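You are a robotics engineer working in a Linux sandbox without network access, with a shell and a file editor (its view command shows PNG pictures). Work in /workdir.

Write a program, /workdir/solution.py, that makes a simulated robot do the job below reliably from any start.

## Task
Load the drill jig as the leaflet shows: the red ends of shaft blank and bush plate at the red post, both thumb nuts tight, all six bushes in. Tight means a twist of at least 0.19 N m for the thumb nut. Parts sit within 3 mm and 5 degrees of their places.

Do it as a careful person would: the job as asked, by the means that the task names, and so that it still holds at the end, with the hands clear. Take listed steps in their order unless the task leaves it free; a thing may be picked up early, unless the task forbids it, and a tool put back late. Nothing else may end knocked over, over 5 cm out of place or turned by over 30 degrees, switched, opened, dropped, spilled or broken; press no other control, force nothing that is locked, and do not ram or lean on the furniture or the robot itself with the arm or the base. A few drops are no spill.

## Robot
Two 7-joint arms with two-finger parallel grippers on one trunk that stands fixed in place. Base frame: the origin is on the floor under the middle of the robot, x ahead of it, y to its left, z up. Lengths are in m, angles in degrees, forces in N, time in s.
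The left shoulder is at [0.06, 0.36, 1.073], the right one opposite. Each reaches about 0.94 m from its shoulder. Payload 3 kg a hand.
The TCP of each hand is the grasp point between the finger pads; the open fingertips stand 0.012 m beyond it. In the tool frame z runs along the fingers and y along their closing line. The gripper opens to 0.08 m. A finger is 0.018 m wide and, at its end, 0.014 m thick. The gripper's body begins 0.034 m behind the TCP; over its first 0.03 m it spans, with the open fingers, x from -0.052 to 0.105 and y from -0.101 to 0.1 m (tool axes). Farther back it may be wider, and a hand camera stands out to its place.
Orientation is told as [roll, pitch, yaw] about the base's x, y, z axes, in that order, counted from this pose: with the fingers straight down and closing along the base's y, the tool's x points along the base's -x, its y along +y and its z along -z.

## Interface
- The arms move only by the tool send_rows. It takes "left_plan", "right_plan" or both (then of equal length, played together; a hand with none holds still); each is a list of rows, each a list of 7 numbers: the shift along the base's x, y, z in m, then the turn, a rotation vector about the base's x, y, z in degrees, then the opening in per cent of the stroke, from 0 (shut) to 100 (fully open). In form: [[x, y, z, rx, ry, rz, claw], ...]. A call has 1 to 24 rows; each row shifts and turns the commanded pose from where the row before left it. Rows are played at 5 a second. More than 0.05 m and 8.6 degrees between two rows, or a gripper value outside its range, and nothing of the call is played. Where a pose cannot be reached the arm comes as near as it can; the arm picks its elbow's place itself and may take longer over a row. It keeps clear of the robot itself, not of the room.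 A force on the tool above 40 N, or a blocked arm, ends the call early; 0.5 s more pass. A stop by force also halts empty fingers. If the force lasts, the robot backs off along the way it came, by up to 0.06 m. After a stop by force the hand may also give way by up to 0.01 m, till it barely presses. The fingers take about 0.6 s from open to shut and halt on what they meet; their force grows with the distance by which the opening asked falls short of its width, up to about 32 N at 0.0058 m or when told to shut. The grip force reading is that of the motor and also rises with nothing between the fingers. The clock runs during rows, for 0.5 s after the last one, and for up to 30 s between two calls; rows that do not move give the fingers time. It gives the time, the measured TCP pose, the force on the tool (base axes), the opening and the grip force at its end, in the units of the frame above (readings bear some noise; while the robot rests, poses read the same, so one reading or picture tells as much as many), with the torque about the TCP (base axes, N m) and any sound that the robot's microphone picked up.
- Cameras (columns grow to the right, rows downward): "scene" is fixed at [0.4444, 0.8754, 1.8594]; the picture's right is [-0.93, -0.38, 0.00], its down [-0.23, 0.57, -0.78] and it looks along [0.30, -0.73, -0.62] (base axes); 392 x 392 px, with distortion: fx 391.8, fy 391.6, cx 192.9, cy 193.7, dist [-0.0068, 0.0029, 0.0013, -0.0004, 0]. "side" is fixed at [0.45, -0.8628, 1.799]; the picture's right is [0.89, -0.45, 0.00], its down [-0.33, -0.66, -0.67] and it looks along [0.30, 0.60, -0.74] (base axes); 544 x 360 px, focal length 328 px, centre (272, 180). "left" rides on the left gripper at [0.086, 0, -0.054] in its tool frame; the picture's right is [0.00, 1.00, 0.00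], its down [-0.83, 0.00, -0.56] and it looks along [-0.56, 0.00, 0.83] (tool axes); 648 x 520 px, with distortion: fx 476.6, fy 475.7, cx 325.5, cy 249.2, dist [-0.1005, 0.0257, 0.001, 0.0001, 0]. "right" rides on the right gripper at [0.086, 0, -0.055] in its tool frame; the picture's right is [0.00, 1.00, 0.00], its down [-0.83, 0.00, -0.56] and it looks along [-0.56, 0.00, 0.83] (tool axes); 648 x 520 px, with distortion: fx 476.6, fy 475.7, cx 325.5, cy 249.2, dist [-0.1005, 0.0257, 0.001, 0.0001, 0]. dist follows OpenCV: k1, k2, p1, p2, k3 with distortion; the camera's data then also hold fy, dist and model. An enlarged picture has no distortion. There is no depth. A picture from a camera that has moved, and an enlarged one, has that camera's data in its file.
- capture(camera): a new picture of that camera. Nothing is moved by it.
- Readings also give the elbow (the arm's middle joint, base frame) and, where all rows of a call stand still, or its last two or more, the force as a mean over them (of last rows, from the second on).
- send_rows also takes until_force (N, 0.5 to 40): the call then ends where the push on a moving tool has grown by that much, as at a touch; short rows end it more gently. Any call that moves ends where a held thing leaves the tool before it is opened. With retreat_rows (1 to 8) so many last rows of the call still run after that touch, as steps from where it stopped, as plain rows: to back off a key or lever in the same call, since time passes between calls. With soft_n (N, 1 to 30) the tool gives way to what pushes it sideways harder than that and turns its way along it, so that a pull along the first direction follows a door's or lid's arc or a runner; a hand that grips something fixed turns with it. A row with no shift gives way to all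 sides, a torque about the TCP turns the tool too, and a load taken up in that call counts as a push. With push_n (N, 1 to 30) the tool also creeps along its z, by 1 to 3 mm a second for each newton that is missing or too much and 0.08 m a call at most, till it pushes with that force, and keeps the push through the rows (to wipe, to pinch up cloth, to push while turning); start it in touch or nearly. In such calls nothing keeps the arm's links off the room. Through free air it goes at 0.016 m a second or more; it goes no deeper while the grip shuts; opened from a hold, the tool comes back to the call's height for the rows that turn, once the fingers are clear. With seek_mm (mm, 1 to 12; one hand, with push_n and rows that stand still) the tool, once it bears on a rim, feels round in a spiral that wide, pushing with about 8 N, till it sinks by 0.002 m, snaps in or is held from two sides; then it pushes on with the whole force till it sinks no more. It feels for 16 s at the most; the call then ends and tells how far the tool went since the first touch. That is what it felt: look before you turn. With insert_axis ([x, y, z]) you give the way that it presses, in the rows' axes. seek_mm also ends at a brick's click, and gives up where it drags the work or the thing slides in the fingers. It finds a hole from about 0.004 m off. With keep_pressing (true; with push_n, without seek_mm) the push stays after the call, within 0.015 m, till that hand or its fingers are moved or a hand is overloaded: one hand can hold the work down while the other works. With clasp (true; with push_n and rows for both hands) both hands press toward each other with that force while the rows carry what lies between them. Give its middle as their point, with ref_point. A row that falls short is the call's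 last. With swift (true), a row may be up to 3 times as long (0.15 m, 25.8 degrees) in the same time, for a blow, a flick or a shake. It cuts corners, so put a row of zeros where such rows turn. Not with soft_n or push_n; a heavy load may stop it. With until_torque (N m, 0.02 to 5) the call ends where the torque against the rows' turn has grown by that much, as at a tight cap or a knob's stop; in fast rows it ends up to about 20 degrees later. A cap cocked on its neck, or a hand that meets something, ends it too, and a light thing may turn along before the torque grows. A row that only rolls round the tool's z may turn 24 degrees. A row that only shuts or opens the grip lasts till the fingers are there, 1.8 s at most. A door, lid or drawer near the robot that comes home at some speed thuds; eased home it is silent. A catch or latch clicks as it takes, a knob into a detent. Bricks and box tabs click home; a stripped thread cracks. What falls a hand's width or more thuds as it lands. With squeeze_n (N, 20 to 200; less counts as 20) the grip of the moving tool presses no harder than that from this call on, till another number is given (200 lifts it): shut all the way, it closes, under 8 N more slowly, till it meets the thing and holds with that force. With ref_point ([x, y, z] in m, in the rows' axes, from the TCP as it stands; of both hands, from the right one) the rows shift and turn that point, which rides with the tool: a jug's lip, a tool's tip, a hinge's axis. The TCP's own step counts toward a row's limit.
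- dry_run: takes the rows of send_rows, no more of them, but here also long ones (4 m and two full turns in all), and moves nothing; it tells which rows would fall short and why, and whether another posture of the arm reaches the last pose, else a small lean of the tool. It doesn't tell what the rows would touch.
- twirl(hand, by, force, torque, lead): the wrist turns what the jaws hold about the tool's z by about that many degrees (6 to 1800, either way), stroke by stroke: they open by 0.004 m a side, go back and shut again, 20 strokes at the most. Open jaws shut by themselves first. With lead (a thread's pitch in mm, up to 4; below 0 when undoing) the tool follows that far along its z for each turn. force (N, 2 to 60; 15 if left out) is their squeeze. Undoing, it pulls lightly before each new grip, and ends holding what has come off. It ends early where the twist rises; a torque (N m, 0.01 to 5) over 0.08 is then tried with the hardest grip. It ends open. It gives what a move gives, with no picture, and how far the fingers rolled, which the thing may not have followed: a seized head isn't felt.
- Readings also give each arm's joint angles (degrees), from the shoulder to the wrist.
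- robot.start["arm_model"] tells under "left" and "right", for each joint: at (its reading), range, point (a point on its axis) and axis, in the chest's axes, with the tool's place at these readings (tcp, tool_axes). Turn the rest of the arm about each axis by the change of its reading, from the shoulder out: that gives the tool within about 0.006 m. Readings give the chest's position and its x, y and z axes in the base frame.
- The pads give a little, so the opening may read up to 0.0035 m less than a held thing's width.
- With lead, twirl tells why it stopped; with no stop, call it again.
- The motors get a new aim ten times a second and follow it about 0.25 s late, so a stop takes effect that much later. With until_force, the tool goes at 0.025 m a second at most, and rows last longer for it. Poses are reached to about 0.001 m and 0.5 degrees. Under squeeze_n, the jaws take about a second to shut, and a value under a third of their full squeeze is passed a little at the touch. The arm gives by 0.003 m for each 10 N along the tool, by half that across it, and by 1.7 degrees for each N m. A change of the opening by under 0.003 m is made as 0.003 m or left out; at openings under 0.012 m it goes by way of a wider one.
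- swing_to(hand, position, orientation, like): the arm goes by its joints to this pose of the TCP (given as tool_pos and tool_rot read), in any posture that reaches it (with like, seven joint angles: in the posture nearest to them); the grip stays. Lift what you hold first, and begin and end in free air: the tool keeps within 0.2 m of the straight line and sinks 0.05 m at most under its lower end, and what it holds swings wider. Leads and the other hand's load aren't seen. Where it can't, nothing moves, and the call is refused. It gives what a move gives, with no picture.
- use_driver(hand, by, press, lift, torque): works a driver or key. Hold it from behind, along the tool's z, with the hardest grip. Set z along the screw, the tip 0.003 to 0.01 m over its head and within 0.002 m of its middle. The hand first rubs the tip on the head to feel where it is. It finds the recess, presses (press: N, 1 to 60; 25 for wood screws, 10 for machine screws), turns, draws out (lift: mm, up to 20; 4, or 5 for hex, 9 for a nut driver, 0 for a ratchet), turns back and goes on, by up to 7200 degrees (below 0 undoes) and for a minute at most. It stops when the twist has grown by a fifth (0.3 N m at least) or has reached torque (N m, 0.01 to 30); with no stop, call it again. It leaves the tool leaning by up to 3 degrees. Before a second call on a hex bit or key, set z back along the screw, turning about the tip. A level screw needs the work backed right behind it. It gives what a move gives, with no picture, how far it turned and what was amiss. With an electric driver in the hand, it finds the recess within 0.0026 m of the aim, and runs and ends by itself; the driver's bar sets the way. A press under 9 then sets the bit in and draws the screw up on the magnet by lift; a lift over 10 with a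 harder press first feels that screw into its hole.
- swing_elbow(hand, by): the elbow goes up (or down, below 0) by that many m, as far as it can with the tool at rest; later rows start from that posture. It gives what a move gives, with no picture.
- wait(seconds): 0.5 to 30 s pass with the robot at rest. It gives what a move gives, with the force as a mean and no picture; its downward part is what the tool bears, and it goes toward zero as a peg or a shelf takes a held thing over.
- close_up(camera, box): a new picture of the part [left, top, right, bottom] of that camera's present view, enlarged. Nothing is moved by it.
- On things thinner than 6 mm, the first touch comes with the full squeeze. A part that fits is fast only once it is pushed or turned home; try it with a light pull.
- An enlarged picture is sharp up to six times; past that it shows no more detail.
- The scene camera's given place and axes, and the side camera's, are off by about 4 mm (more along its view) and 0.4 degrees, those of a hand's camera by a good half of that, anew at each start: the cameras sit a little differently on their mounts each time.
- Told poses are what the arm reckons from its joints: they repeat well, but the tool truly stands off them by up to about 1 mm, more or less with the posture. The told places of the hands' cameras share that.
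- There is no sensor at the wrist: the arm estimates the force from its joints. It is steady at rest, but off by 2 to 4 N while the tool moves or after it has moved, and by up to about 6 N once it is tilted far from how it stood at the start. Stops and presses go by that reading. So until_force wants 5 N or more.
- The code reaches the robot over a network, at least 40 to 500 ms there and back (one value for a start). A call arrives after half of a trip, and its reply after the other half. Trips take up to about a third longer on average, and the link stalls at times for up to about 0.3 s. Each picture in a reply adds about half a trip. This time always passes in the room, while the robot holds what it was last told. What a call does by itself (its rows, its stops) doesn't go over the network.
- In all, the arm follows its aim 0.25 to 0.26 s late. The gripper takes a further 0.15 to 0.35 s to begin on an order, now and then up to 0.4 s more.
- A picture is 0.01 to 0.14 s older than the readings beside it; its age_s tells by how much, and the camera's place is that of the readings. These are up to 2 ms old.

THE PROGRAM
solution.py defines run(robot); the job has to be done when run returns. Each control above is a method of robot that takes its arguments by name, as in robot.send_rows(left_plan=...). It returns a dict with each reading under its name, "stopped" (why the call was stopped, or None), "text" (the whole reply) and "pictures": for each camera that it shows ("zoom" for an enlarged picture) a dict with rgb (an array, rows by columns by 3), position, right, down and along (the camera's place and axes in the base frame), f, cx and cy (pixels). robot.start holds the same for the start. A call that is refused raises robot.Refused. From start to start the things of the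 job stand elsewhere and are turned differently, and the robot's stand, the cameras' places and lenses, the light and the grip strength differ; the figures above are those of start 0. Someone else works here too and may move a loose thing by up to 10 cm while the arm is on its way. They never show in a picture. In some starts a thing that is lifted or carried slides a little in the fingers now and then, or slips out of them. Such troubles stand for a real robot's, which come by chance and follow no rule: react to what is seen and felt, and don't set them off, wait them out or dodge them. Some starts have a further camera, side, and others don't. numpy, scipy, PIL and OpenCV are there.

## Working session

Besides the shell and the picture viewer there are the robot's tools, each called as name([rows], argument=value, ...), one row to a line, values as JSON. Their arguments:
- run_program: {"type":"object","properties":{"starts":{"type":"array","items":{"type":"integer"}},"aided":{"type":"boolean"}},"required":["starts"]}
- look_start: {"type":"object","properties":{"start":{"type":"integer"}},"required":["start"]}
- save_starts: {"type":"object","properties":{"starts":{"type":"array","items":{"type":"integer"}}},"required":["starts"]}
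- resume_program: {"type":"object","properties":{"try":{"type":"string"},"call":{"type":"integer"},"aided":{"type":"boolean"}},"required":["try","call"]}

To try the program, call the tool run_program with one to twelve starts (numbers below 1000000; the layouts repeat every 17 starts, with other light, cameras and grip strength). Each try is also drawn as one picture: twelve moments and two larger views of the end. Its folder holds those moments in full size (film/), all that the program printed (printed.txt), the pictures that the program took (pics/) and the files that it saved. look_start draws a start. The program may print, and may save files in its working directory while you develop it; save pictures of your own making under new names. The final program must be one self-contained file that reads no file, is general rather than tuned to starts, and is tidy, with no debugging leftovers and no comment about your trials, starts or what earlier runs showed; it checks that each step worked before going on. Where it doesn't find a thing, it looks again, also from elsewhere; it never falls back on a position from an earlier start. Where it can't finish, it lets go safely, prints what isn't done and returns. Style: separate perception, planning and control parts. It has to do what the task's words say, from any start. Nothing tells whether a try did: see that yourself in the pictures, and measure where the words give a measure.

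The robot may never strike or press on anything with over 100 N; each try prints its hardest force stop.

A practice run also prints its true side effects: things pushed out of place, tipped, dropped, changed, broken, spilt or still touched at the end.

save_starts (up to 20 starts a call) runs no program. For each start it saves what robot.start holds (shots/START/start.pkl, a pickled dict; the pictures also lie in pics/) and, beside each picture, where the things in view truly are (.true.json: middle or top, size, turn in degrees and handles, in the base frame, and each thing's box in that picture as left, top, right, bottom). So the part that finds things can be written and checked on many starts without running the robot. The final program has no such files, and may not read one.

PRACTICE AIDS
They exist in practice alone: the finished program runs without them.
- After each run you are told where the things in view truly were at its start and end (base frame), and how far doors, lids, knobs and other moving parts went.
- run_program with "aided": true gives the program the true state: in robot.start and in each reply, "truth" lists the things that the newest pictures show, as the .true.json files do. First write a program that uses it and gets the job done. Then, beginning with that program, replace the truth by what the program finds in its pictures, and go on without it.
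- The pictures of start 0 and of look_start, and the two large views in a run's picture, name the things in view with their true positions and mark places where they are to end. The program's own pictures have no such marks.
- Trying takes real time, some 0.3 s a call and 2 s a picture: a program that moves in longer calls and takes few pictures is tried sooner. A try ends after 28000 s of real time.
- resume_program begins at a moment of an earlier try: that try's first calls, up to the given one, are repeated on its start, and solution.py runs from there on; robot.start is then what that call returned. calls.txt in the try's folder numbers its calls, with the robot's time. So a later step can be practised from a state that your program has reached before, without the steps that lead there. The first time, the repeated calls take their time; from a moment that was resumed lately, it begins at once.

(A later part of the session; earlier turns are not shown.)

```bash
cd /workdir && ls -la . src dev | head -100 && wc -l src/*.py && cat build.py
```

```text
.:
total 92
drwxr-xr-x  8 agent agent  4096 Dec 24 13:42 .
drwxr-xr-x 22 root  root   4096 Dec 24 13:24 ..
-rw-r--r--  1 agent agent   286 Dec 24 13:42 build.py
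drwxr-xr-x  2 agent agent  4096 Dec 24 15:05 dev
drwxr-xr-x  2 agent agent  4096 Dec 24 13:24 pics
drwxr-xr-x 31 agent agent  4096 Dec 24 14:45 runs
drwxr-xr-x 19 agent agent  4096 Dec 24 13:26 shots
-rw-r--r--  1 agent agent 53285 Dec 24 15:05 solution.py
drwxr-xr-x  2 agent agent  4096 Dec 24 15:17 src
drwxr-xr-x  3 agent agent  4096 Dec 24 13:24 start0

dev:
total 28592
drwxr-xr-x 2 agent agent    4096 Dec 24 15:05 .
drwxr-xr-x 8 agent agent    4096 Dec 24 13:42 ..
-rw-r--r-- 1 agent agent    1788 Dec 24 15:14 a.txt
-rw-r--r-- 1 agent agent    1619 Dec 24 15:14 b.txt
-rw-r--r-- 1 agent agent  617712 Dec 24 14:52 bench17.pkl
-rw-r--r-- 1 agent agent  617712 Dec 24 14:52 bench18.pkl
-rw-r--r-- 1 agent agent  617712 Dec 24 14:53 bench19.pkl
-rw-r--r-- 1 agent agent  617712 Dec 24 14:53 bench20.pkl
-rw-r--r-- 1 agent agent  617712 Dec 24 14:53 bench21.pkl
-rw-r--r-- 1 agent agent  617712 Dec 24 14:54 bench22.pkl
-rw-r--r-- 1 agent agent  617712 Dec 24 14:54 bench23.pkl
-rw-r--r-- 1 agent agent  617712 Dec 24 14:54 bench24.pkl
-rw-r--r-- 1 agent agent  617712 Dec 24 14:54 bench25.pkl
-rw-r--r-- 1 agent agent  617712 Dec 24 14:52 bench26.pkl
-rw-r--r-- 1 agent agent  617712 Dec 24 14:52 bench27.pkl
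-rw-r--r-- 1 agent agent  617712 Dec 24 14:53 bench28.pkl
-rw-r--r-- 1 agent agent  617712 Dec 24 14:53 bench29.pkl
-rw-r--r-- 1 agent agent  617712 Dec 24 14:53 bench30.pkl
-rw-r--r-- 1 agent agent  617712 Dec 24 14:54 bench31.pkl
-rw-r--r-- 1 agent agent  617712 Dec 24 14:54 bench32.pkl
-rw-r--r-- 1 agent agent  617712 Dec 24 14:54 bench33.pkl
-rw-r--r-- 1 agent agent    8928 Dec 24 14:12 cal.pkl
-rw-r--r-- 1 agent agent    1000 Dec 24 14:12 data.py
-rw-r--r-- 1 agent agent     369 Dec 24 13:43 exp1.py
-rw-r--r-- 1 agent agent    2173 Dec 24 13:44 exp2.py
-rw-r--r-- 1 agent agent    4403 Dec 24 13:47 exp3.py
-rw-r--r-- 1 agent agent    1497 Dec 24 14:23 exp4.py
-rw-r--r-- 1 agent agent    1640 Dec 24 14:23 exp5.py
-rw-r--r-- 1 agent agent    1112 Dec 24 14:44 exp6.py
-rw-r--r-- 1 agent agent    2274 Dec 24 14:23 exp_base.py
-rw-r--r-- 1 agent agent    1779 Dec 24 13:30 geo.py
-rw-r--r-- 1 agent agent   53285 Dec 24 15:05 lib.py
-rw-r--r-- 1 agent agent    1965 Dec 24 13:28 lib0.py
-rw-r--r-- 1 agent agent    1183 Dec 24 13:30 m1.py
-rw-r--r-- 1 agent agent     972 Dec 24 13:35 m2.py
-rw-r--r-- 1 agent agent     527 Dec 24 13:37 m3.pkl
-rw-r--r-- 1 agent agent    5544 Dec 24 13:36 m3.py
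-rw-r--r-- 1 agent agent    5719 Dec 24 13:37 m4.py
-rw-r--r-- 1 agent agent    1471 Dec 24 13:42 m5.py
-rw-r--r-- 1 agent agent    1324 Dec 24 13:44 m6.py
-rw-r--r-- 1 agent agent     992 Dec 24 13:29 mont.py
-rw-r--r-- 1 agent agent     455 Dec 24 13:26 ov.py
-rw-r--r-- 1 agent agent 3502789 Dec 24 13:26 ov0.png
-rw-r--r-- 1 agent agent 3504450 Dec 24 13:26 ov1.png
-rw-r--r-- 1 agent agent 3633865 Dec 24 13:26 ov2.png
-rw-r--r-- 1 agent agent     647 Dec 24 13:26 ov2.py
-rw-r--r-- 1 agent agent 3647273 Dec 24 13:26 ov3.png
-rw-r--r-- 1 agent agent    1434 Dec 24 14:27 p1.py
-rw-r--r-- 1 agent agent    1494 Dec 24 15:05 p2.py
-rw-r--r-- 1 agent agent    1366 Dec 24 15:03 p3.py
-rw-r--r-- 1 agent agent 2459617 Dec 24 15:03 t.png
-rw-r--r-- 1 agent agent 1737944 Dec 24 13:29 t2.png
-rw-r--r-- 1 agent agent     555 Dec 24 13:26 tr.py
-rw-r--r-- 1 agent agent    2469 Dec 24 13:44 util.py
-rw-r--r-- 1 agent agent     188 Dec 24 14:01 v1.py
-rw-r--r-- 1 agent agent     672 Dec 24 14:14 v10.py
-rw-r--r-- 1 agent agent    1032 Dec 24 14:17 v11.py
-rw-r--r-- 1 agent agent    1044 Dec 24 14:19 v12.py
-rw-r--r-- 1 agent agent     581 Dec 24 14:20 v13.py
-rw-r--r-- 1 agent agent     456 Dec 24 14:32 v14.py
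-rw-r--r-- 1 agent agent     177 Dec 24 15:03 v15.py
-rw-r--r-- 1 agent agent     348 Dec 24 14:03 v2.py
-rw-r--r-- 1 agent agent     931 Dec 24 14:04 v3.py
-rw-r--r-- 1 agent agent     804 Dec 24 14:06 v4.py
-rw-r--r-- 1 agent agent     666 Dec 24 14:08 v5.py
-rw-r--r-- 1 agent agent    1087 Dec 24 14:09 v6.py
-rw-r--r-- 1 agent agent    1040 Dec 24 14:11 v7.py
-rw-r--r-- 1 agent agent     647 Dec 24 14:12 v8.py
-rw-r--r-- 1 agent agent     236 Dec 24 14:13 v9.py

src:
total 100
drwxr-xr-x 2 agent agent  4096 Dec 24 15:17 .
drwxr-xr-x 8 agent agent  4096 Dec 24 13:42 ..
-rw-r--r-- 1 agent agent  2782 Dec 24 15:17 00_head.py
-rw-r--r-- 1 agent agent  9790 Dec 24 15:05 10_shapes.py
-rw-r--r-- 1 agent agent 10977 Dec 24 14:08 20_view.py
-rw-r--r-- 1 agent agent  8389 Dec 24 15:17 30_survey.py
-rw-r--r-- 1 agent agent  6984 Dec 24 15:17 40_bench.py
-rw-r--r-- 1 agent agent 15523 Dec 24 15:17 50_plan.py
-rw-r--r-- 1 agent agent  4875 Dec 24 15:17 60_arm.py
-rw-r--r-- 1 agent agent  9929 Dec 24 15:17 70_hand.py
-rw-r--r-- 1 agent agent  7260 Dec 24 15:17 80_job.py
  102 src/00_head.py
  221 src/10_shapes.py
  221 src/20_view.py
  177 src/30_survey.py
  131 src/40_bench.py
  327 src/50_plan.py
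  108 src/60_arm.py
  222 src/70_hand.py
  167 src/80_job.py
 1676 total
import glob,sys
parts=[open(f).read() for f in sorted(glob.glob('/workdir/src/[0-9]*.py'))]
s=''.join(parts).rstrip()+'\n'
open('/workdir/dev/lib.py','w').write(s)
for f in sys.argv[1:]: s+='\n\n'+open(f).read()
open('/workdir/solution.py','w').write(s)
compile(s,'solution.py','exec')
```

```bash
cd /workdir && cat src/00_head.py src/10_shapes.py
```

```text
"""Load the drill jig: vee blocks, shaft blank, bush plate, thumb nuts, drill bushes.

The right arm does the work and sees with its hand camera; the left arm stands aside.
The file has four parts: the shapes of the things, perception, planning and control,
followed by the job itself. Lengths are in metres and angles in degrees.
"""

import math
from dataclasses import dataclass
from functools import cache, cached_property
from itertools import product

import cv2
import numpy as np
from scipy import ndimage
from scipy.spatial.transform import Rotation

MM = 0.001
X, Y, Z = np.eye(3)


# ======================================================================================
# Geometry
# ======================================================================================

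def unit(v):
    v = np.asarray(v, float)
    return v / np.maximum(np.linalg.norm(v, axis=-1, keepdims=True), 1e-12)


def norm(v):
    return float(np.linalg.norm(v))


def turn(axis, degrees):
    return cv2.Rodrigues(np.asarray(axis, float) * math.radians(degrees))[0]


def turn_vector(rot):
    return Rotation.from_matrix(rot).as_rotvec(degrees=True)


def heading(v):
    return math.degrees(math.atan2(v[1], v[0]))


def angle_between(a, b):
    return math.degrees(math.acos(np.clip(unit(a) @ unit(b), -1, 1)))


def wrap(degrees, period=360.0):
    return (degrees + period / 2) % period - period / 2


def shortest_turn(a, b):
    """The smallest rotation that takes direction a to direction b."""
    axis = np.cross(a, b)
    return turn(unit(axis) if norm(axis) > 1e-9 else X, angle_between(a, b))


class Pose:
    """A place and an orientation; the columns of rot are the thing's own axes."""

    def __init__(self, pos, rot=None):
        self.pos = np.array(pos, float)
        self.rot = np.eye(3) if rot is None else np.array(rot, float)

    def __call__(self, points):
        return np.asarray(points, float) @ self.rot.T + self.pos

    def __matmul__(self, other):
        return Pose(self(other.pos), self.rot @ other.rot)

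    def inverse(self):
        return Pose(-self.rot.T @ self.pos, self.rot.T)

    def local(self, points):
        return (np.asarray(points, float) - self.pos) @ self.rot

    def shifted(self, shift):
        return Pose(self.pos + shift, self.rot)

    def axis(self, index):
        return self.rot[:, index]


def angle_apart(a, b):
    return norm(turn_vector(a.rot @ b.rot.T))


FINGERS_DOWN = np.diag([-1.0, 1.0, -1.0])


def hand_rot(yaw, tilt=0.0, roll=0.0):
    """The tool's axes. Tilt turns about the closing line and, above zero, raises the camera."""
    return turn(Z, yaw) @ turn(Y, tilt) @ turn(X, roll) @ FINGERS_DOWN


def hand_angles(rot):
    return Rotation.from_matrix(rot @ FINGERS_DOWN).as_euler("ZYX", degrees=True)


# ======================================================================================
# Shapes of the things
#
# Each thing has its origin in the middle of its underside (the shaft: on its axis), z up,
# and, if it has a red end, x toward that end.
# ======================================================================================

POST_X = 134 * MM
POCKET_X = (53.7 * MM, -61.7 * MM)
POCKET_FLOOR, DECK_TOP, SHOULDER_TOP, STUD_TOP = 10 * MM, 16 * MM, 43 * MM, 68 * MM
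SHAFT_LEVEL, PLATE_TOP = 38.1 * MM, 55 * MM
THREAD_LENGTH, THREAD_PITCH = 8 * MM, 1.25 * MM
PLATE_HALF, PLATE_HEIGHT = (149 * MM, 16 * MM), 12 * MM
BUSH_HOLE_X = tuple(x * MM for x in (-75, -48, -21, 6, 33, 72))
VEE_HALF, VEE_HEIGHT, GROOVE = (15 * MM, 18 * MM), 30 * MM, 9 * MM
SHAFT_HALF, SHAFT_RADIUS = 125 * MM, 5 * MM
NUT_RADIUS, NUT_HEIGHT = 13 * MM, 14 * MM
HEAD_RADIUS, SHANK_RADIUS, SHANK_LENGTH, BUSH_HEIGHT = 8 * MM, 4.4 * MM, 10 * MM, 20 * MM
RACK_HALF, RACK_HEIGHT = (52 * MM, 34 * MM), 15 * MM
RACK_HOLES = [(x * MM, y * MM) for x in (-36, 0, 36) for y in (-18, 18)]


def line(a, b, step=2.5 * MM):
    """Points along a straight edge, clear of its corners, with their directions."""
    a, b = np.asarray(a, float), np.asarray(b, float)
    count = max(2, int(norm(b - a) / step))
    share = 0.06 + 0.88 * (np.arange(count) + 0.5) / count
    return a + share[:, None] * (b - a), np.tile(unit(b - a), (count, 1))


def frame(x0, x1, y0, y1, z, step=2.5 * MM):
    corners = [(x0, y0, z), (x1, y0, z), (x1, y1, z), (x0, y1, z)]
    return [line(corners[i - 1], corners[i], step) for i in range(4)]


def circle(centre, radius, count=16, toward=None):
    """Points round a circle about z; with toward, only the part that faces that place."""
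    angle = np.arange(count) * 2 * np.pi / count
    out = np.stack([np.cos(angle), np.sin(angle), 0 * angle], axis=1)
    if toward is not None:
        out = out[out @ (toward - centre) > radius]
    return np.asarray(centre) + radius * out, np.cross(Z, out)


def flanks(x, radius, z0, z1, eye, step=2 * MM):
    """The two outline edges of an upright cylinder at (x, 0), as seen from eye."""
    to_eye = (eye - x * X) * [1, 1, 0]
    near = radius / max(norm(to_eye), 1e-9)
    if near > 0.7:
        return []
    ahead, aside = unit(to_eye), np.cross(Z, unit(to_eye)) * math.sqrt(1 - near ** 2)
    feet = [x * X + radius * (near * ahead + side * aside) for side in (1, -1)]
    return [line(foot + z0 * Z, foot + z1 * Z, step) for foot in feet]


def prism(profile, half_length, eye, step=2 * MM):
    """The edges that eye sees of a body drawn out along x from an anticlockwise (y, z) profile."""
    corners = np.array([(0, y, z) for y, z in profile])
    sides = np.roll(corners, -1, axis=0) - corners
    facing = np.einsum("ij,ij->i", np.cross(sides, X), eye - corners) > 0
    edges = []
    for i, corner in enumerate(corners):
        outer = np.cross(sides[i - 1], sides[i])[0] > 0
        if (facing[i - 1] or facing[i]) if outer else (facing[i - 1] and facing[i]):
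            edges.append(line(corner - half_length * X, corner + half_length * X, step))
        for end in (1, -1):
            if facing[i] or end * eye[0] > half_length:
                start = corner + end * half_length * X
                edges.append(line(start, start + sides[i], step))
    return edges


def post_edges(eye):
    edges = []
    for x in (POST_X, -POST_X):
        edges += flanks(x, 8 * MM, DECK_TOP + 2 * MM, SHOULDER_TOP - 2 * MM, eye)
        edges += flanks(x, 4 * MM, SHOULDER_TOP + 2 * MM, STUD_TOP - 2 * MM, eye)
        edges.append(circle((x, 0, STUD_TOP), 3 * MM, 12))
    return edges


def jig_edges(eye):
    edges = post_edges(eye) + frame(112 * MM, 145 * MM, -27 * MM, -11 * MM, DECK_TOP, 4 * MM)
    for x in POCKET_X:
        edges += frame(x - 15.5 * MM, x + 15.5 * MM, -18.5 * MM, 18.5 * MM, DECK_TOP, 4 * MM)
    for x in (151 * MM, -151 * MM):
        edges += [circle((x, y, 12.5 * MM), 4.2 * MM, 8) for y in (26 * MM, -26 * MM)]
    return edges


def plate_edges(eye):
    (x, y), z = PLATE_HALF, PLATE_HEIGHT
    edges = frame(-x, x, -y, y, z, 8 * MM)
    edges += [line((band, -y, z), (band, y, z), 4 * MM) for band in (92 * MM, 116 * MM)]
    edges += [circle((hole, 0, z), 4.55 * MM, 14) for hole in BUSH_HOLE_X]
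    return edges + [circle((hole, 0, z), 4.15 * MM, 14) for hole in (POST_X, -POST_X)]


def vee_edges(eye):
    (x, y), z = VEE_HALF, VEE_HEIGHT
    profile = [(-y, 0), (y, 0), (y, z), (GROOVE, z), (0, z - GROOVE), (-GROOVE, z), (-y, z)]
    return prism(profile, x, eye)


def shaft_edges(eye):
    along_x = turn(Y, 90)
    eye = along_x.T @ eye
    edges = flanks(0, SHAFT_RADIUS, -112 * MM, 94 * MM, eye, 4 * MM)
    edges += flanks(0, 4 * MM, 96 * MM, SHAFT_HALF, eye)
    edges += [circle(95 * MM * Z, 4.5 * MM, 24, eye)]
    edges += [circle(end * SHAFT_HALF * Z, 3.6 * MM, 24, eye) for end in (1, -1)]
    return [(points @ along_x.T, ways @ along_x.T) for points, ways in edges]


def rack_edges(eye):
    (x, y), z = RACK_HALF, RACK_HEIGHT
    return frame(-x, x, -y, y, z, 5 * MM) + [circle((*hole, z), 5.1 * MM, 10) for hole in RACK_HOLES]


def face_edges(z, radii, side, eye):
    """Circles on a round thing's end face, which looks up (side 1) or down (side -1)."""
    if side * (eye[2] - z) < 0.1 * norm(eye):
        return [circle(z * Z, radii[0], 32, eye)]
    return [circle(z * Z, radius, max(12, round(4 * radius / MM))) for radius in radii]


def nut_edges(eye):
    edges = flanks(0, NUT_RADIUS, 1 * MM, NUT_HEIGHT - 1 * MM, eye)
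    side = 1 if eye[2] > NUT_HEIGHT / 2 else -1
    return edges + face_edges(NUT_HEIGHT * (1 + side) / 2, (12 * MM, 4.7 * MM), side, eye)


def bush_edges(eye):
    edges = flanks(0, HEAD_RADIUS, SHANK_LENGTH + 1 * MM, BUSH_HEIGHT - 1 * MM, eye, 1 * MM)
    rise = (eye[2] - SHANK_LENGTH) / max(norm(eye[:2]), 1e-6)
    if rise > 1.2:
        edges += [circle(BUSH_HEIGHT * Z, 7.35 * MM, 28), circle(18.4 * MM * Z, 1.45 * MM, 20)]
    else:
        edges += face_edges(BUSH_HEIGHT, (7.3 * MM, 3 * MM), 1, eye)
    bare = SHANK_LENGTH - 1 * MM - max(rise, 0) * 6.7 * MM
    if bare > 3 * MM:
        edges += flanks(0, SHANK_RADIUS, 1 * MM, bare, eye, 1 * MM)
    if rise < 1.2:
        edges += face_edges(0, (3.7 * MM,), -1, eye) + face_edges(SHANK_LENGTH, (7.4 * MM,), -1, eye)
    return edges


def spread(low, high, step):
    return np.linspace(low, high, math.ceil((high - low) / step) + 1)


def block(low, high, step=1.4 * MM):
    """Points on the faces of a box."""
    points = np.stack(np.meshgrid(*map(spread, low, high, [step] * 3)), axis=-1).reshape(-1, 3)
    return points[np.any((points == low) | (points == high), axis=1)]


def disc(radius, inner=0.0, step=1.4 * MM):
    rings = [circle(0 * Z, r, max(1, math.ceil(2 * np.pi * r / step)))[0] for r in spread(inner, radius, step)]
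    return np.vstack(rings)


def drum(radius, z0, z1, step=1.4 * MM):
    """Points on the faces of an upright cylinder."""
    face, rim = disc(radius, 0, step), disc(radius, radius, step)
    return np.vstack([face + z0 * Z, face + z1 * Z] + [rim + z * Z for z in spread(z0, z1, step)])


def slab(half, height):
    return block((-half[0], -half[1], 0), (*half, height))


def jig_skin():
    post = np.vstack([drum(8 * MM, DECK_TOP, SHOULDER_TOP), drum(4 * MM, SHOULDER_TOP, STUD_TOP)])
    base, deck = slab((155 * MM, 33 * MM), 12.5 * MM), slab((147 * MM, 30 * MM), DECK_TOP)
    return np.vstack([base, deck, post + POST_X * X, post - POST_X * X])


def blocks(*boxes_mm, step=1.4 * MM):
    return np.vstack([block(*np.array(box) * MM, step) for box in boxes_mm])


@dataclass(eq=False)
class Kind:
    """What is known of a kind of thing.

    rests lists the ways it can lie on the bench, the usual one first: each as its axes and the
    height of its middle. spins are the turns about its own z that leave it as it was.
    """
    name: str
    edges: object
    skin: np.ndarray
    middle: np.ndarray
    rests: list
    spins: tuple = (0,)


UPRIGHT, HEAD_DOWN, ANY_SPIN = np.eye(3), turn(Y, 180), tuple(range(0, 360, 10))
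JIG = Kind("jig", jig_edges, jig_skin(), DECK_TOP / 2 * Z, [(UPRIGHT, DECK_TOP / 2)])
RACK = Kind("rack", rack_edges, slab(RACK_HALF, RACK_HEIGHT), RACK_HEIGHT / 2 * Z,
            [(UPRIGHT, RACK_HEIGHT / 2)], (0, 180))
PLATE = Kind("bush plate", plate_edges, slab(PLATE_HALF, PLATE_HEIGHT), PLATE_HEIGHT / 2 * Z,
             [(UPRIGHT, PLATE_HEIGHT / 2)])
SHAFT = Kind("shaft blank", shaft_edges, drum(SHAFT_RADIUS, -SHAFT_HALF, SHAFT_HALF) @ turn(Y, 90).T, 0 * Z,
             [(UPRIGHT, 19 * MM), (UPRIGHT, SHAFT_RADIUS)])
VEE = Kind("vee block", vee_edges, slab(VEE_HALF, VEE_HEIGHT), VEE_HEIGHT / 2 * Z,
           [(UPRIGHT, VEE_HEIGHT / 2), (turn(X, 90), VEE_HALF[1]), (turn(Y, 90), VEE_HALF[0]),
            (HEAD_DOWN, VEE_HEIGHT / 2)], (0, 180))
NUT = Kind("thumb nut", nut_edges, drum(NUT_RADIUS, 0, NUT_HEIGHT), NUT_HEIGHT / 2 * Z,
           [(UPRIGHT, NUT_HEIGHT / 2), (turn(Y, 90), NUT_RADIUS)], ANY_SPIN)
BUSH = Kind("drill bush", bush_edges,
            np.vstack([drum(SHANK_RADIUS, 0, SHANK_LENGTH), drum(HEAD_RADIUS, SHANK_LENGTH, BUSH_HEIGHT)]),
            BUSH_HEIGHT / 2 * Z,
            [(UPRIGHT, BUSH_HEIGHT / 2), (turn(Y, 90), HEAD_RADIUS), (turn(Y, 69), 7.4 * MM),
             (HEAD_DOWN, BUSH_HEIGHT / 2)], ANY_SPIN)
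CRADLE = Kind("cradle", None, blocks(((-76, -14, 0), (76, 14, 7)), ((63, -14, 7), (76, 14, 22)),
                                     ((-76, -14, 7), (-63, 14, 22))), 0 * Z, [])
STAND = Kind("roller stand", None, blocks(((-19, -111, 23), (170, 111, 23)), ((17, -90, 64), (75, 90, 64)),
                                          ((45, -115, 100), (170, -85, 100)), ((88, -115, 100), (170, 70, 100))),
             0 * Z, [])
SMALL_KINDS = (VEE, NUT, BUSH)
```

```bash
cd /workdir && cat src/20_view.py src/30_survey.py
```

```text
# ======================================================================================
# Perception: the hand camera and the fitting of edges
# ======================================================================================

class Camera:
    """The hand camera's lens and its place on the tool, which calibration corrects."""

    def __init__(self, picture, tool):
        self.lens = picture
        self.size = np.array(picture["rgb"].shape[1::-1])
        self.told = tool.inverse() @ Pose(picture["position"], self.axes(picture))
        self.mount = Pose(self.told.pos, self.told.rot)

    @staticmethod
    def axes(picture):
        told = np.stack([picture["right"], picture["down"], picture["along"]], axis=1)
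        return Rotation.from_matrix(told).as_matrix()

    def tool_to_see(self, point, rot, distance):
        """The tool pose with these axes from which point is in the middle of the picture."""
        return Pose(point - rot @ (self.mount.pos + distance * self.mount.axis(2)), rot)

    def box_round(self, tool, points, most_zoom=4.0):
        """The part of the camera's view to enlarge so that it shows these points."""
        pixels = to_pixels(self.lens, (tool @ self.mount).local(points))
        low, high = pixels.min(axis=0), pixels.max(axis=0)
        half = self.size / 2 * np.clip(((high - low) / self.size).max(), 1 / most_zoom, 1)
        middle = np.clip((low + high) / 2, half, self.size - half)
        return [int(v) for v in (*(middle - half), *(middle + half))]


def to_pixels(lens, points):
    depth = np.maximum(points[..., 2], 1e-4)
    x, y = np.clip(points[..., 0] / depth, -1.5, 1.5), np.clip(points[..., 1] / depth, -1.5, 1.5)
    if lens.get("dist") is not None:
        k1, k2, p1, p2, k3 = lens["dist"]
        r2 = x * x + y * y
        gain = 1 + r2 * (k1 + r2 * (k2 + r2 * k3))
        x, y = (x * gain + 2 * p1 * x * y + p2 * (r2 + 2 * x * x),
                y * gain + 2 * p2 * x * y + p1 * (r2 + 2 * y * y))
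    return np.stack([lens["f"] * x + lens["cx"], lens.get("fy", lens["f"]) * y + lens["cy"]], axis=-1)


def sample(image, pixels):
    """The image's values at an array of pixel places with two leading dimensions."""
    pixels = pixels.astype(np.float32)
    return cv2.remap(image, pixels[..., 0], pixels[..., 1], cv2.INTER_LINEAR)


def finger_boxes(gap):
    """Low and high corners, in the tool's axes, of boxes that hold the two fingers."""
    parts = [((-9.3, -0.5, -8), (9.3, 15, 12)), ((-10, 7, -17), (10, 22, -8)),
             ((-11, 10, -36), (11, 27, -17))]
    boxes = []
    for part in parts:
        corners = np.array(part) * MM + gap / 2 * Y
        boxes += [corners, np.sort(corners * [1, -1, 1], axis=0)]
    return boxes


BENCH, RED, BLUE, BRASS, PLAIN, DARK, BRIGHT = range(7)


def colour_classes(image):
    """For each pixel, from 0 to 1: is it the bench's green, red, blue, brass, none of these, and so on."""
    red, green, blue = np.moveaxis(image + 4, 2, 0)

    def lead(value, rival, least, full):
        return np.clip(((value - rival) / value - least) / (full - least), 0, 1)

    greenness = 1 - np.maximum(red, blue) / green
    on_bench = greenness > 0.12
    usual, level = (np.median(greenness[on_bench]), np.median(green[on_bench])) if on_bench.any() else (0.2, 150)
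    bench = lead(green, np.maximum(red, blue), 0.35 * usual, 0.6 * usual)
    reds = lead(red, np.maximum(green, blue), 0.25, 0.4)
    blues = lead(blue, np.maximum(red, green), 0.12, 0.22)
    brass = lead(np.minimum(red, green), blue, 0.15, 0.3) * (1 - bench) * (1 - reds)
    plain = 1 - np.maximum.reduce([bench, reds, blues, brass])
    bright = np.clip((np.minimum(red, green) / level - 0.8) / 0.35, 0, 1)
    return np.stack([bench, reds, blues, brass, plain, plain * (1 - bright), plain * bright], axis=2)


class View:
    """One picture of the hand camera, with the tool's pose and opening when it was taken."""

    def __init__(self, picture, camera, tool_pos, gap):
        self.lens, self.camera, self.gap = picture, camera, gap
        self.tool = Pose(tool_pos, camera.axes(picture) @ camera.told.rot.T)
        self.image = cv2.GaussianBlur(picture["rgb"].astype(np.float32), (0, 0), 0.8)
        self.size = np.array(self.image.shape[1::-1])

    @property
    def pose(self):
        return self.tool @ self.camera.mount

    @cached_property
    def colours(self):
        """The colour classes and, as a last layer, where the picture shows more than a finger."""
        clear = np.ones(self.image.shape[:2], np.float32)
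        for box in finger_boxes(self.gap):
            corners = to_pixels(self.lens, self.camera.mount.local(block(*box, 20 * MM)))
            cv2.fillConvexPoly(clear, cv2.convexHull(corners.astype(np.int32)), 0)
        clear = cv2.erode(clear, np.ones((9, 9)))[..., None]
        return np.concatenate([colour_classes(self.image) * clear, clear], axis=2).astype(np.float32)

    def project(self, points):
        return to_pixels(self.lens, self.pose.local(points))

    def shows(self, points, border=3):
        """Which points are inside the picture and not behind a finger."""
        pixels = self.project(points)
        shown = np.all((pixels > border) & (pixels < self.size - 1 - border), axis=-1)
        eye = self.camera.mount.pos
        rays = self.tool.local(points) - eye
        rays[np.abs(rays) < 1e-9] = 1e-9
        for low, high in finger_boxes(self.gap):
            a, b = (low - eye) / rays, (high - eye) / rays
            enters, leaves = np.minimum(a, b).max(axis=-1), np.maximum(a, b).min(axis=-1)
            shown &= (enters > leaves) | (enters > 1)
        return shown

    def match_edges(self, points, ways, reach):
        """Look across each model edge, reach metres each way, for an edge in the picture.

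        Gives how far off that edge is (m; nan if there is none), and how fast a shift of the
        point along each of the base's axes moves the model edge across itself.
        """
        pixels = self.project(points)
        along = unit(self.project(points + 0.1 * MM * ways) - pixels)
        across = along[:, ::-1] * [1, -1]
        scale = self.lens["f"] / self.pose.local(points)[:, 2]
        slopes = np.stack([((self.project(points + 0.1 * MM * e) - pixels) * across).sum(axis=1)
                           for e in (X, Y, Z)], axis=1) / (0.1 * MM * scale[:, None])
        span = max(reach * np.median(scale), 1.5)
        steps = np.arange(-round(2 * span) - 2, round(2 * span) + 3) * 0.5
        middle = pixels[:, None] + steps[None, :, None] * across[:, None]
        left, right = (sample(self.image, middle + side * along[:, None]) for side in (-1, 1))
        profile = (left + right + sample(self.image, middle)) / 3
        level = np.sqrt(profile.mean(axis=2)[:, 1:-1] + 20) / 10
        strength = np.linalg.norm(profile[:, 2:] - profile[:, :-2], axis=2) / level
        crosswise = np.linalg.norm(right - left, axis=2)[:, 2:-2] / 2 / level[:, 1:-1]
        before, at, after = strength[:, :-2], strength[:, 1:-1], strength[:, 2:]
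        is_edge = (at >= before) & (at > after) & (at > 3) & (at > 1.5 * crosswise)
        score = np.where(is_edge, np.sqrt(at) * np.exp(-(steps[2:-2] / span) ** 2), 0)
        best = np.arange(len(points)), score.argmax(axis=1)
        curve = np.minimum(before[best] - 2 * at[best] + after[best], -1e-6)
        offset = steps[2:-2][best[1]] + 0.25 * (before[best] - after[best]) / curve
        return np.where(score[best] > 0, offset / scale, np.nan), slopes


class Body:
    """A shape with a pose to be fitted.

    slack says how far the pose may be off: three shifts (m) and three turns (degrees),
    along the columns of axes and about pivot, a point of the shape.
    """

    def __init__(self, edges, pose, slack, axes=np.eye(3), pivot=(0, 0, 0), hidden=None):
        self.edges, self.pose, self.axes, self.pivot, self.hidden = edges, pose, axes, pivot, hidden
        self.slack = np.concatenate([slack[:3], np.radians(slack[3:])])
        self.support, self.seen = 0.0, 0

    def edges_in(self, view):
        edges = self.edges(self.pose.local(view.pose.pos)) + [np.empty((2, 0, 3))]
        points, ways = map(np.vstack, zip(*edges))
        points, ways = self.pose(points), ways @ self.pose.rot.T
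        shown = view.shows(points)
        if self.hidden is not None:
            shown &= ~self.hidden(view.pose.pos, points)
        return points[shown], ways[shown]


def nudged(pose, step, axes, pivot):
    rot = Rotation.from_rotvec(axes @ step[3:]).as_matrix()
    return Pose(pivot + rot @ (pose.pos - pivot) + axes @ step[:3], rot @ pose.rot)


def fit_bodies(views, bodies, reaches_mm=(3, 2, 1.2, 0.8, 0.5), calibrate=False):
    """Move the bodies (and, to calibrate, the camera's mount) till their edges meet the pictures'.

    Leaves in each body how many edge points were in view and the share of them that fit.
    """
    camera = views[0].camera
    mount_slack = np.array([6 * MM] * 3 + [0.01] * 3) * calibrate
    slack = np.concatenate([body.slack for body in bodies] + [mount_slack])
    moved = np.zeros(len(slack))
    for reach in np.array(reaches_mm) * MM:
        rows, misses, owners = [], [], []
        for view in views:
            for index, body in enumerate(bodies):
                points, ways = body.edges_in(view)
                if len(points) == 0:
                    continue
                miss, slopes = view.match_edges(points, ways, reach)
                row = np.zeros((len(points), len(bodies) + 1, 2, 3))
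                arms = points - body.pose(body.pivot)
                row[:, index] = np.stack([slopes, np.cross(arms, slopes)], axis=1) @ body.axes
                arms = points - view.pose.pos
                row[:, -1] = -np.stack([slopes, np.cross(arms, slopes)], axis=1) @ view.tool.rot
                rows.append(row.reshape(len(points), -1) * slack)
                misses.append(miss)
                owners.append(np.full(len(points), index))
        if not rows:
            return
        rows, misses, owners = np.vstack(rows), np.concatenate(misses), np.concatenate(owners)
        found, misses = np.isfinite(misses), np.nan_to_num(misses)
        step, spread = np.zeros(len(slack)), reach / 3
        for _ in range(5):
            weight = found / (spread ** 2 + (misses - rows @ step) ** 2) / 4
            normal = rows.T @ (rows * weight[:, None]) + np.eye(len(slack))
            step = np.linalg.solve(normal, rows.T @ (weight * misses) - moved)
        moved += step
        fits = found & (np.abs(misses - rows @ step) < 0.35 * MM)
        steps = (step * slack).reshape(-1, 6)
        for index, body in enumerate(bodies):
            body.pose = nudged(body.pose, steps[index], body.axes, body.pose(body.pivot))
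            body.seen = int((owners == index).sum())
            body.support = fits[owners == index].sum() / max(body.seen, 1)
        camera.mount = nudged(camera.mount, steps[-1], np.eye(3), camera.mount.pos)




# ======================================================================================
# Perception: plans of the bench, and finding things in them
# ======================================================================================

CELL = 2 * MM
TALLEST = 76 * MM
LEAST_SUPPORT, LEAST_HELD_SUPPORT = 0.48, 0.35


class Grid:
    """Square cells over a part of the bench."""

    def __init__(self, low, high, cell=CELL):
        self.low, self.cell = np.array(low[:2], float), cell
        self.shape = tuple(np.round((np.array(high[:2]) - self.low) / cell).astype(int) + 1)
        self.places = self.low + cell * np.stack(np.indices(self.shape), axis=-1)

    def at_height(self, z):
        return np.dstack([self.places, np.full(self.shape, z)]).astype(np.float32)

    def cells_of(self, points):
        """An index of the cells under these points; those outside count to the rim."""
        cells = np.clip(np.rint((points[..., :2] - self.low) / self.cell), 0, np.array(self.shape) - 1)
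        return cells[..., 0].astype(int), cells[..., 1].astype(int)


def grown(heights, margin):
    """The heights with each thing made wider by the margin."""
    reach = round(margin / CELL)
    offsets = np.indices((2 * reach + 1,) * 2) - reach
    return cv2.dilate(heights, (np.hypot(*offsets) < reach + 0.5).astype(np.uint8))


def colours_at(views, points):
    """The colour classes at these points as a mean over the views, and how many views show each."""
    total = sum(sample(view.colours, view.project(points)) for view in views)
    return total[..., :-1] / np.maximum(total[..., -1:], 0.5), total[..., -1]


def bench_level(views, grid, levels):
    """The bench's height: the views agree best on the outlines of things about a centimetre over it."""
    def blur(z):
        colours, count = colours_at(views, grid.at_height(z + 10 * MM))
        bench = colours[count > 1.9, BENCH]
        return (bench * (1 - bench)).mean() if len(bench) > 1000 else 1.0
    return min(levels, key=blur)


def carve_heights(views, grid, bench_z):
    """How high things may stand on each cell, and which cells are on the bench.

    Space through which the views see bare bench is empty; the rest is taken for solid.
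    """
    heights = np.zeros(grid.shape, np.float32)
    for height in np.arange(0, TALLEST, 3 * MM):
        colours, count = colours_at(views, grid.at_height(bench_z + height))
        empty = colours[..., BENCH] * count > np.clip(0.25 * count, 0.6, 1.5)
        if height == 0:
            bare = empty
        standing = heights > height - 2 * MM if height > VEE_HEIGHT else True
        heights[~empty & standing] = height + 1.5 * MM
    front, right = (np.argmax(share > 0.6 * share.max()) + 3 for share in (bare.mean(axis=1), bare.mean(axis=0)))
    area = np.zeros(grid.shape, bool)
    area[front:, right:] = True
    near_rim = ~ndimage.binary_erosion(area, iterations=15, border_value=1)
    return heights * (area & ~(near_rim & bare)), area


def patch(x0, x1, y0, y1):
    return block((x0 * MM, y0 * MM, 0), (x1 * MM, y1 * MM, 0))


def ring(inner, outer):
    return disc(outer * MM, inner * MM)


def surround(x, y, near, far):
    """A band round a rectangle of these half sizes (mm)."""
    points = patch(-x - far, x + far, -y - far, y + far)
    return points[np.any(np.abs(points[:, :2]) > np.array([x + near, y + near]) * MM, axis=1)]


# What each kind looks like from above: heights at which to look, the step in yaw, the least
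# score that counts, and a list of weight, colour class and region.
PATTERNS = {
    JIG: ((16,), 2, 0.6, [(0.35, PLAIN, patch(-145, 105, -25, 25)), (0.35, RED, patch(114, 143, -25, -13)),
                          (0.3, BENCH, surround(155, 33, 5, 12))]),
    PLATE: ((12,), 1.5, 0.5, [(0.4, BLUE, patch(-147, 90, -14, 14)), (0.3, RED, patch(94, 114, -14, 14)),
                              (0.3, BENCH, surround(149, 16, 3, 8))]),
    SHAFT: ((19, 5), 1.5, 0.6, [(0.3, PLAIN, patch(-123, 92, -3, 3)), (0.4, RED, patch(97, 123, -2, 2)),
                                (0.3, BENCH, surround(15, 4, 3, 8) + 110 * MM * X)]),
    RACK: ((15,), 3, 0.6, [(0.6, DARK, patch(-50, 50, -32, 32)), (0.4, BENCH, surround(52, 34, 4, 10))]),
    STAND: ((20,), 3, 0.7, [(0.3, DARK, ring(0, 9)), (0.3, BRIGHT, ring(13, 17)),
                            (0.2, BRIGHT, patch(-15, 15, -105, 105)), (0.2, BENCH, patch(-32, -24, -110, 110)),
                            (-0.3, BENCH, patch(20, 60, -105, 105))]),
    VEE: ((30,), 15, 0.6, [(0.6, DARK, patch(-13, 13, -16, 16)), (0.4, BENCH, surround(15, 18, 8, 14))]),
    NUT: ((14,), 360, 0.35, [(0.8, BRASS, ring(0, 11)), (0.3, BRIGHT, ring(6, 11)), (-0.8, BRASS, ring(17, 21)),
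                             (0.2, BENCH, ring(17, 21))]),
    BUSH: ((20, 25, 12), 360, 0.25, [(1, BRIGHT, ring(0, 7)), (-1, BRIGHT, ring(12, 15)),
                                     (-1, BRASS, ring(0, 15))]),
}


def match_pattern(kind, views, grid, bench_z, most):
    """The likeliest places of a kind of thing, best first, each as a pose on the bench and a score."""
    heights, yaw_step, least, regions = PATTERNS[kind]
    half = math.ceil(max(np.linalg.norm(points, axis=1).max() for *_, points in regions) / grid.cell)
    stencil = Grid(-half * grid.cell * np.ones(2), half * grid.cell * np.ones(2), grid.cell)
    best, best_yaw = np.zeros(grid.shape), np.zeros(grid.shape)
    for height in heights:
        colours, _ = colours_at(views, grid.at_height(bench_z + height * MM))
        for yaw in np.arange(0, 360 / min(len(kind.spins), 2), yaw_step):
            score = 0
            for weight, colour, points in regions:
                kernel = np.zeros(stencil.shape, np.float32)
                np.add.at(kernel, stencil.cells_of(points @ turn(Z, yaw).T), weight / len(points))
                score += cv2.filter2D(colours[..., colour], -1, kernel, borderType=cv2.BORDER_CONSTANT)
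            best_yaw[score > best] = yaw
            best = np.maximum(best, score)
    found = []
    while len(found) < most and best.max() > least:
        cell = np.unravel_index(best.argmax(), grid.shape)
        found.append((Pose([*grid.places[cell], bench_z], turn(Z, best_yaw[cell])), best.max()))
        best[np.linalg.norm(grid.places - grid.places[cell], axis=2) < max(0.7 * half * grid.cell, 14 * MM)] = 0
    return found


@dataclass(eq=False)
class Thing:
    """support is the share of its edges that the views of it confirm."""
    kind: Kind
    pose: Pose
    support: float = 0.0
    seated: bool = False

    @property
    def middle(self):
        return self.pose(self.kind.middle)

    @property
    def upright(self):
        return self.pose.rot[2, 2] > 0.98


def fit_thing(kind, views, pose, reaches_mm=(4, 3, 2, 1.2, 0.8, 0.5), slack=(5, 5, 1, 0, 0, 10), hidden=None):
    """The thing at the pose near this one that suits the views best. slack: mm and degrees."""
    body = Body(kind.edges, pose, np.array(slack) * [MM, MM, MM, 1, 1, 1], pivot=kind.middle, hidden=hidden)
    fit_bodies(views, [body], reaches_mm)
    return Thing(kind, body.pose, body.support if body.seen >= 12 else 0.0)


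def fit_held(kind, view, hold):
    """A held thing's pose in the tool's axes, if it is near this one; it may have slid or swivelled on the pads."""
    tool, fits = view.tool, []
    slack = np.array([1 * MM, 0.3 * MM, 1.5 * MM, 0.3, 3, 0.3])
    for drop, swivel in ((0, 0), (3, 0), (0, 7), (0, -7), (3, 7), (3, -7), (6, 0)):
        start = (tool @ Pose(0 * Z, turn(Y, swivel)) @ hold).shifted(-drop * MM * Z)
        body = Body(kind.edges, start, slack, tool.rot, hold.local(6 * MM * Z))
        fit_bodies([view], [body], (2, 1.2, 0.8, 0.5))
        fits.append((body.support - 0.1 * bool(fits), tool.inverse() @ body.pose))
        if fits[0][0] > 0.8:
            break
    support, pose = max(fits, key=lambda fit: fit[0])
    return pose if support > LEAST_HELD_SUPPORT else None


def resting_poses(kind, rest, place):
    """The poses, one for each distinct heading, of a thing that rests like this on that place."""
    rot, height = rest
    if kind.spins is ANY_SPIN and abs(rot[2, 2]) > 0.99:
        yaws = [0]
    else:
        yaws = range(0, 360 if kind is BUSH or kind is VEE and abs(rot[2, 2]) < 0.1 else 180, 30)
    rots = [turn(Z, yaw) @ rot for yaw in yaws]
    return [Pose(place + height * Z - rot @ kind.middle, rot) for rot in rots]
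```

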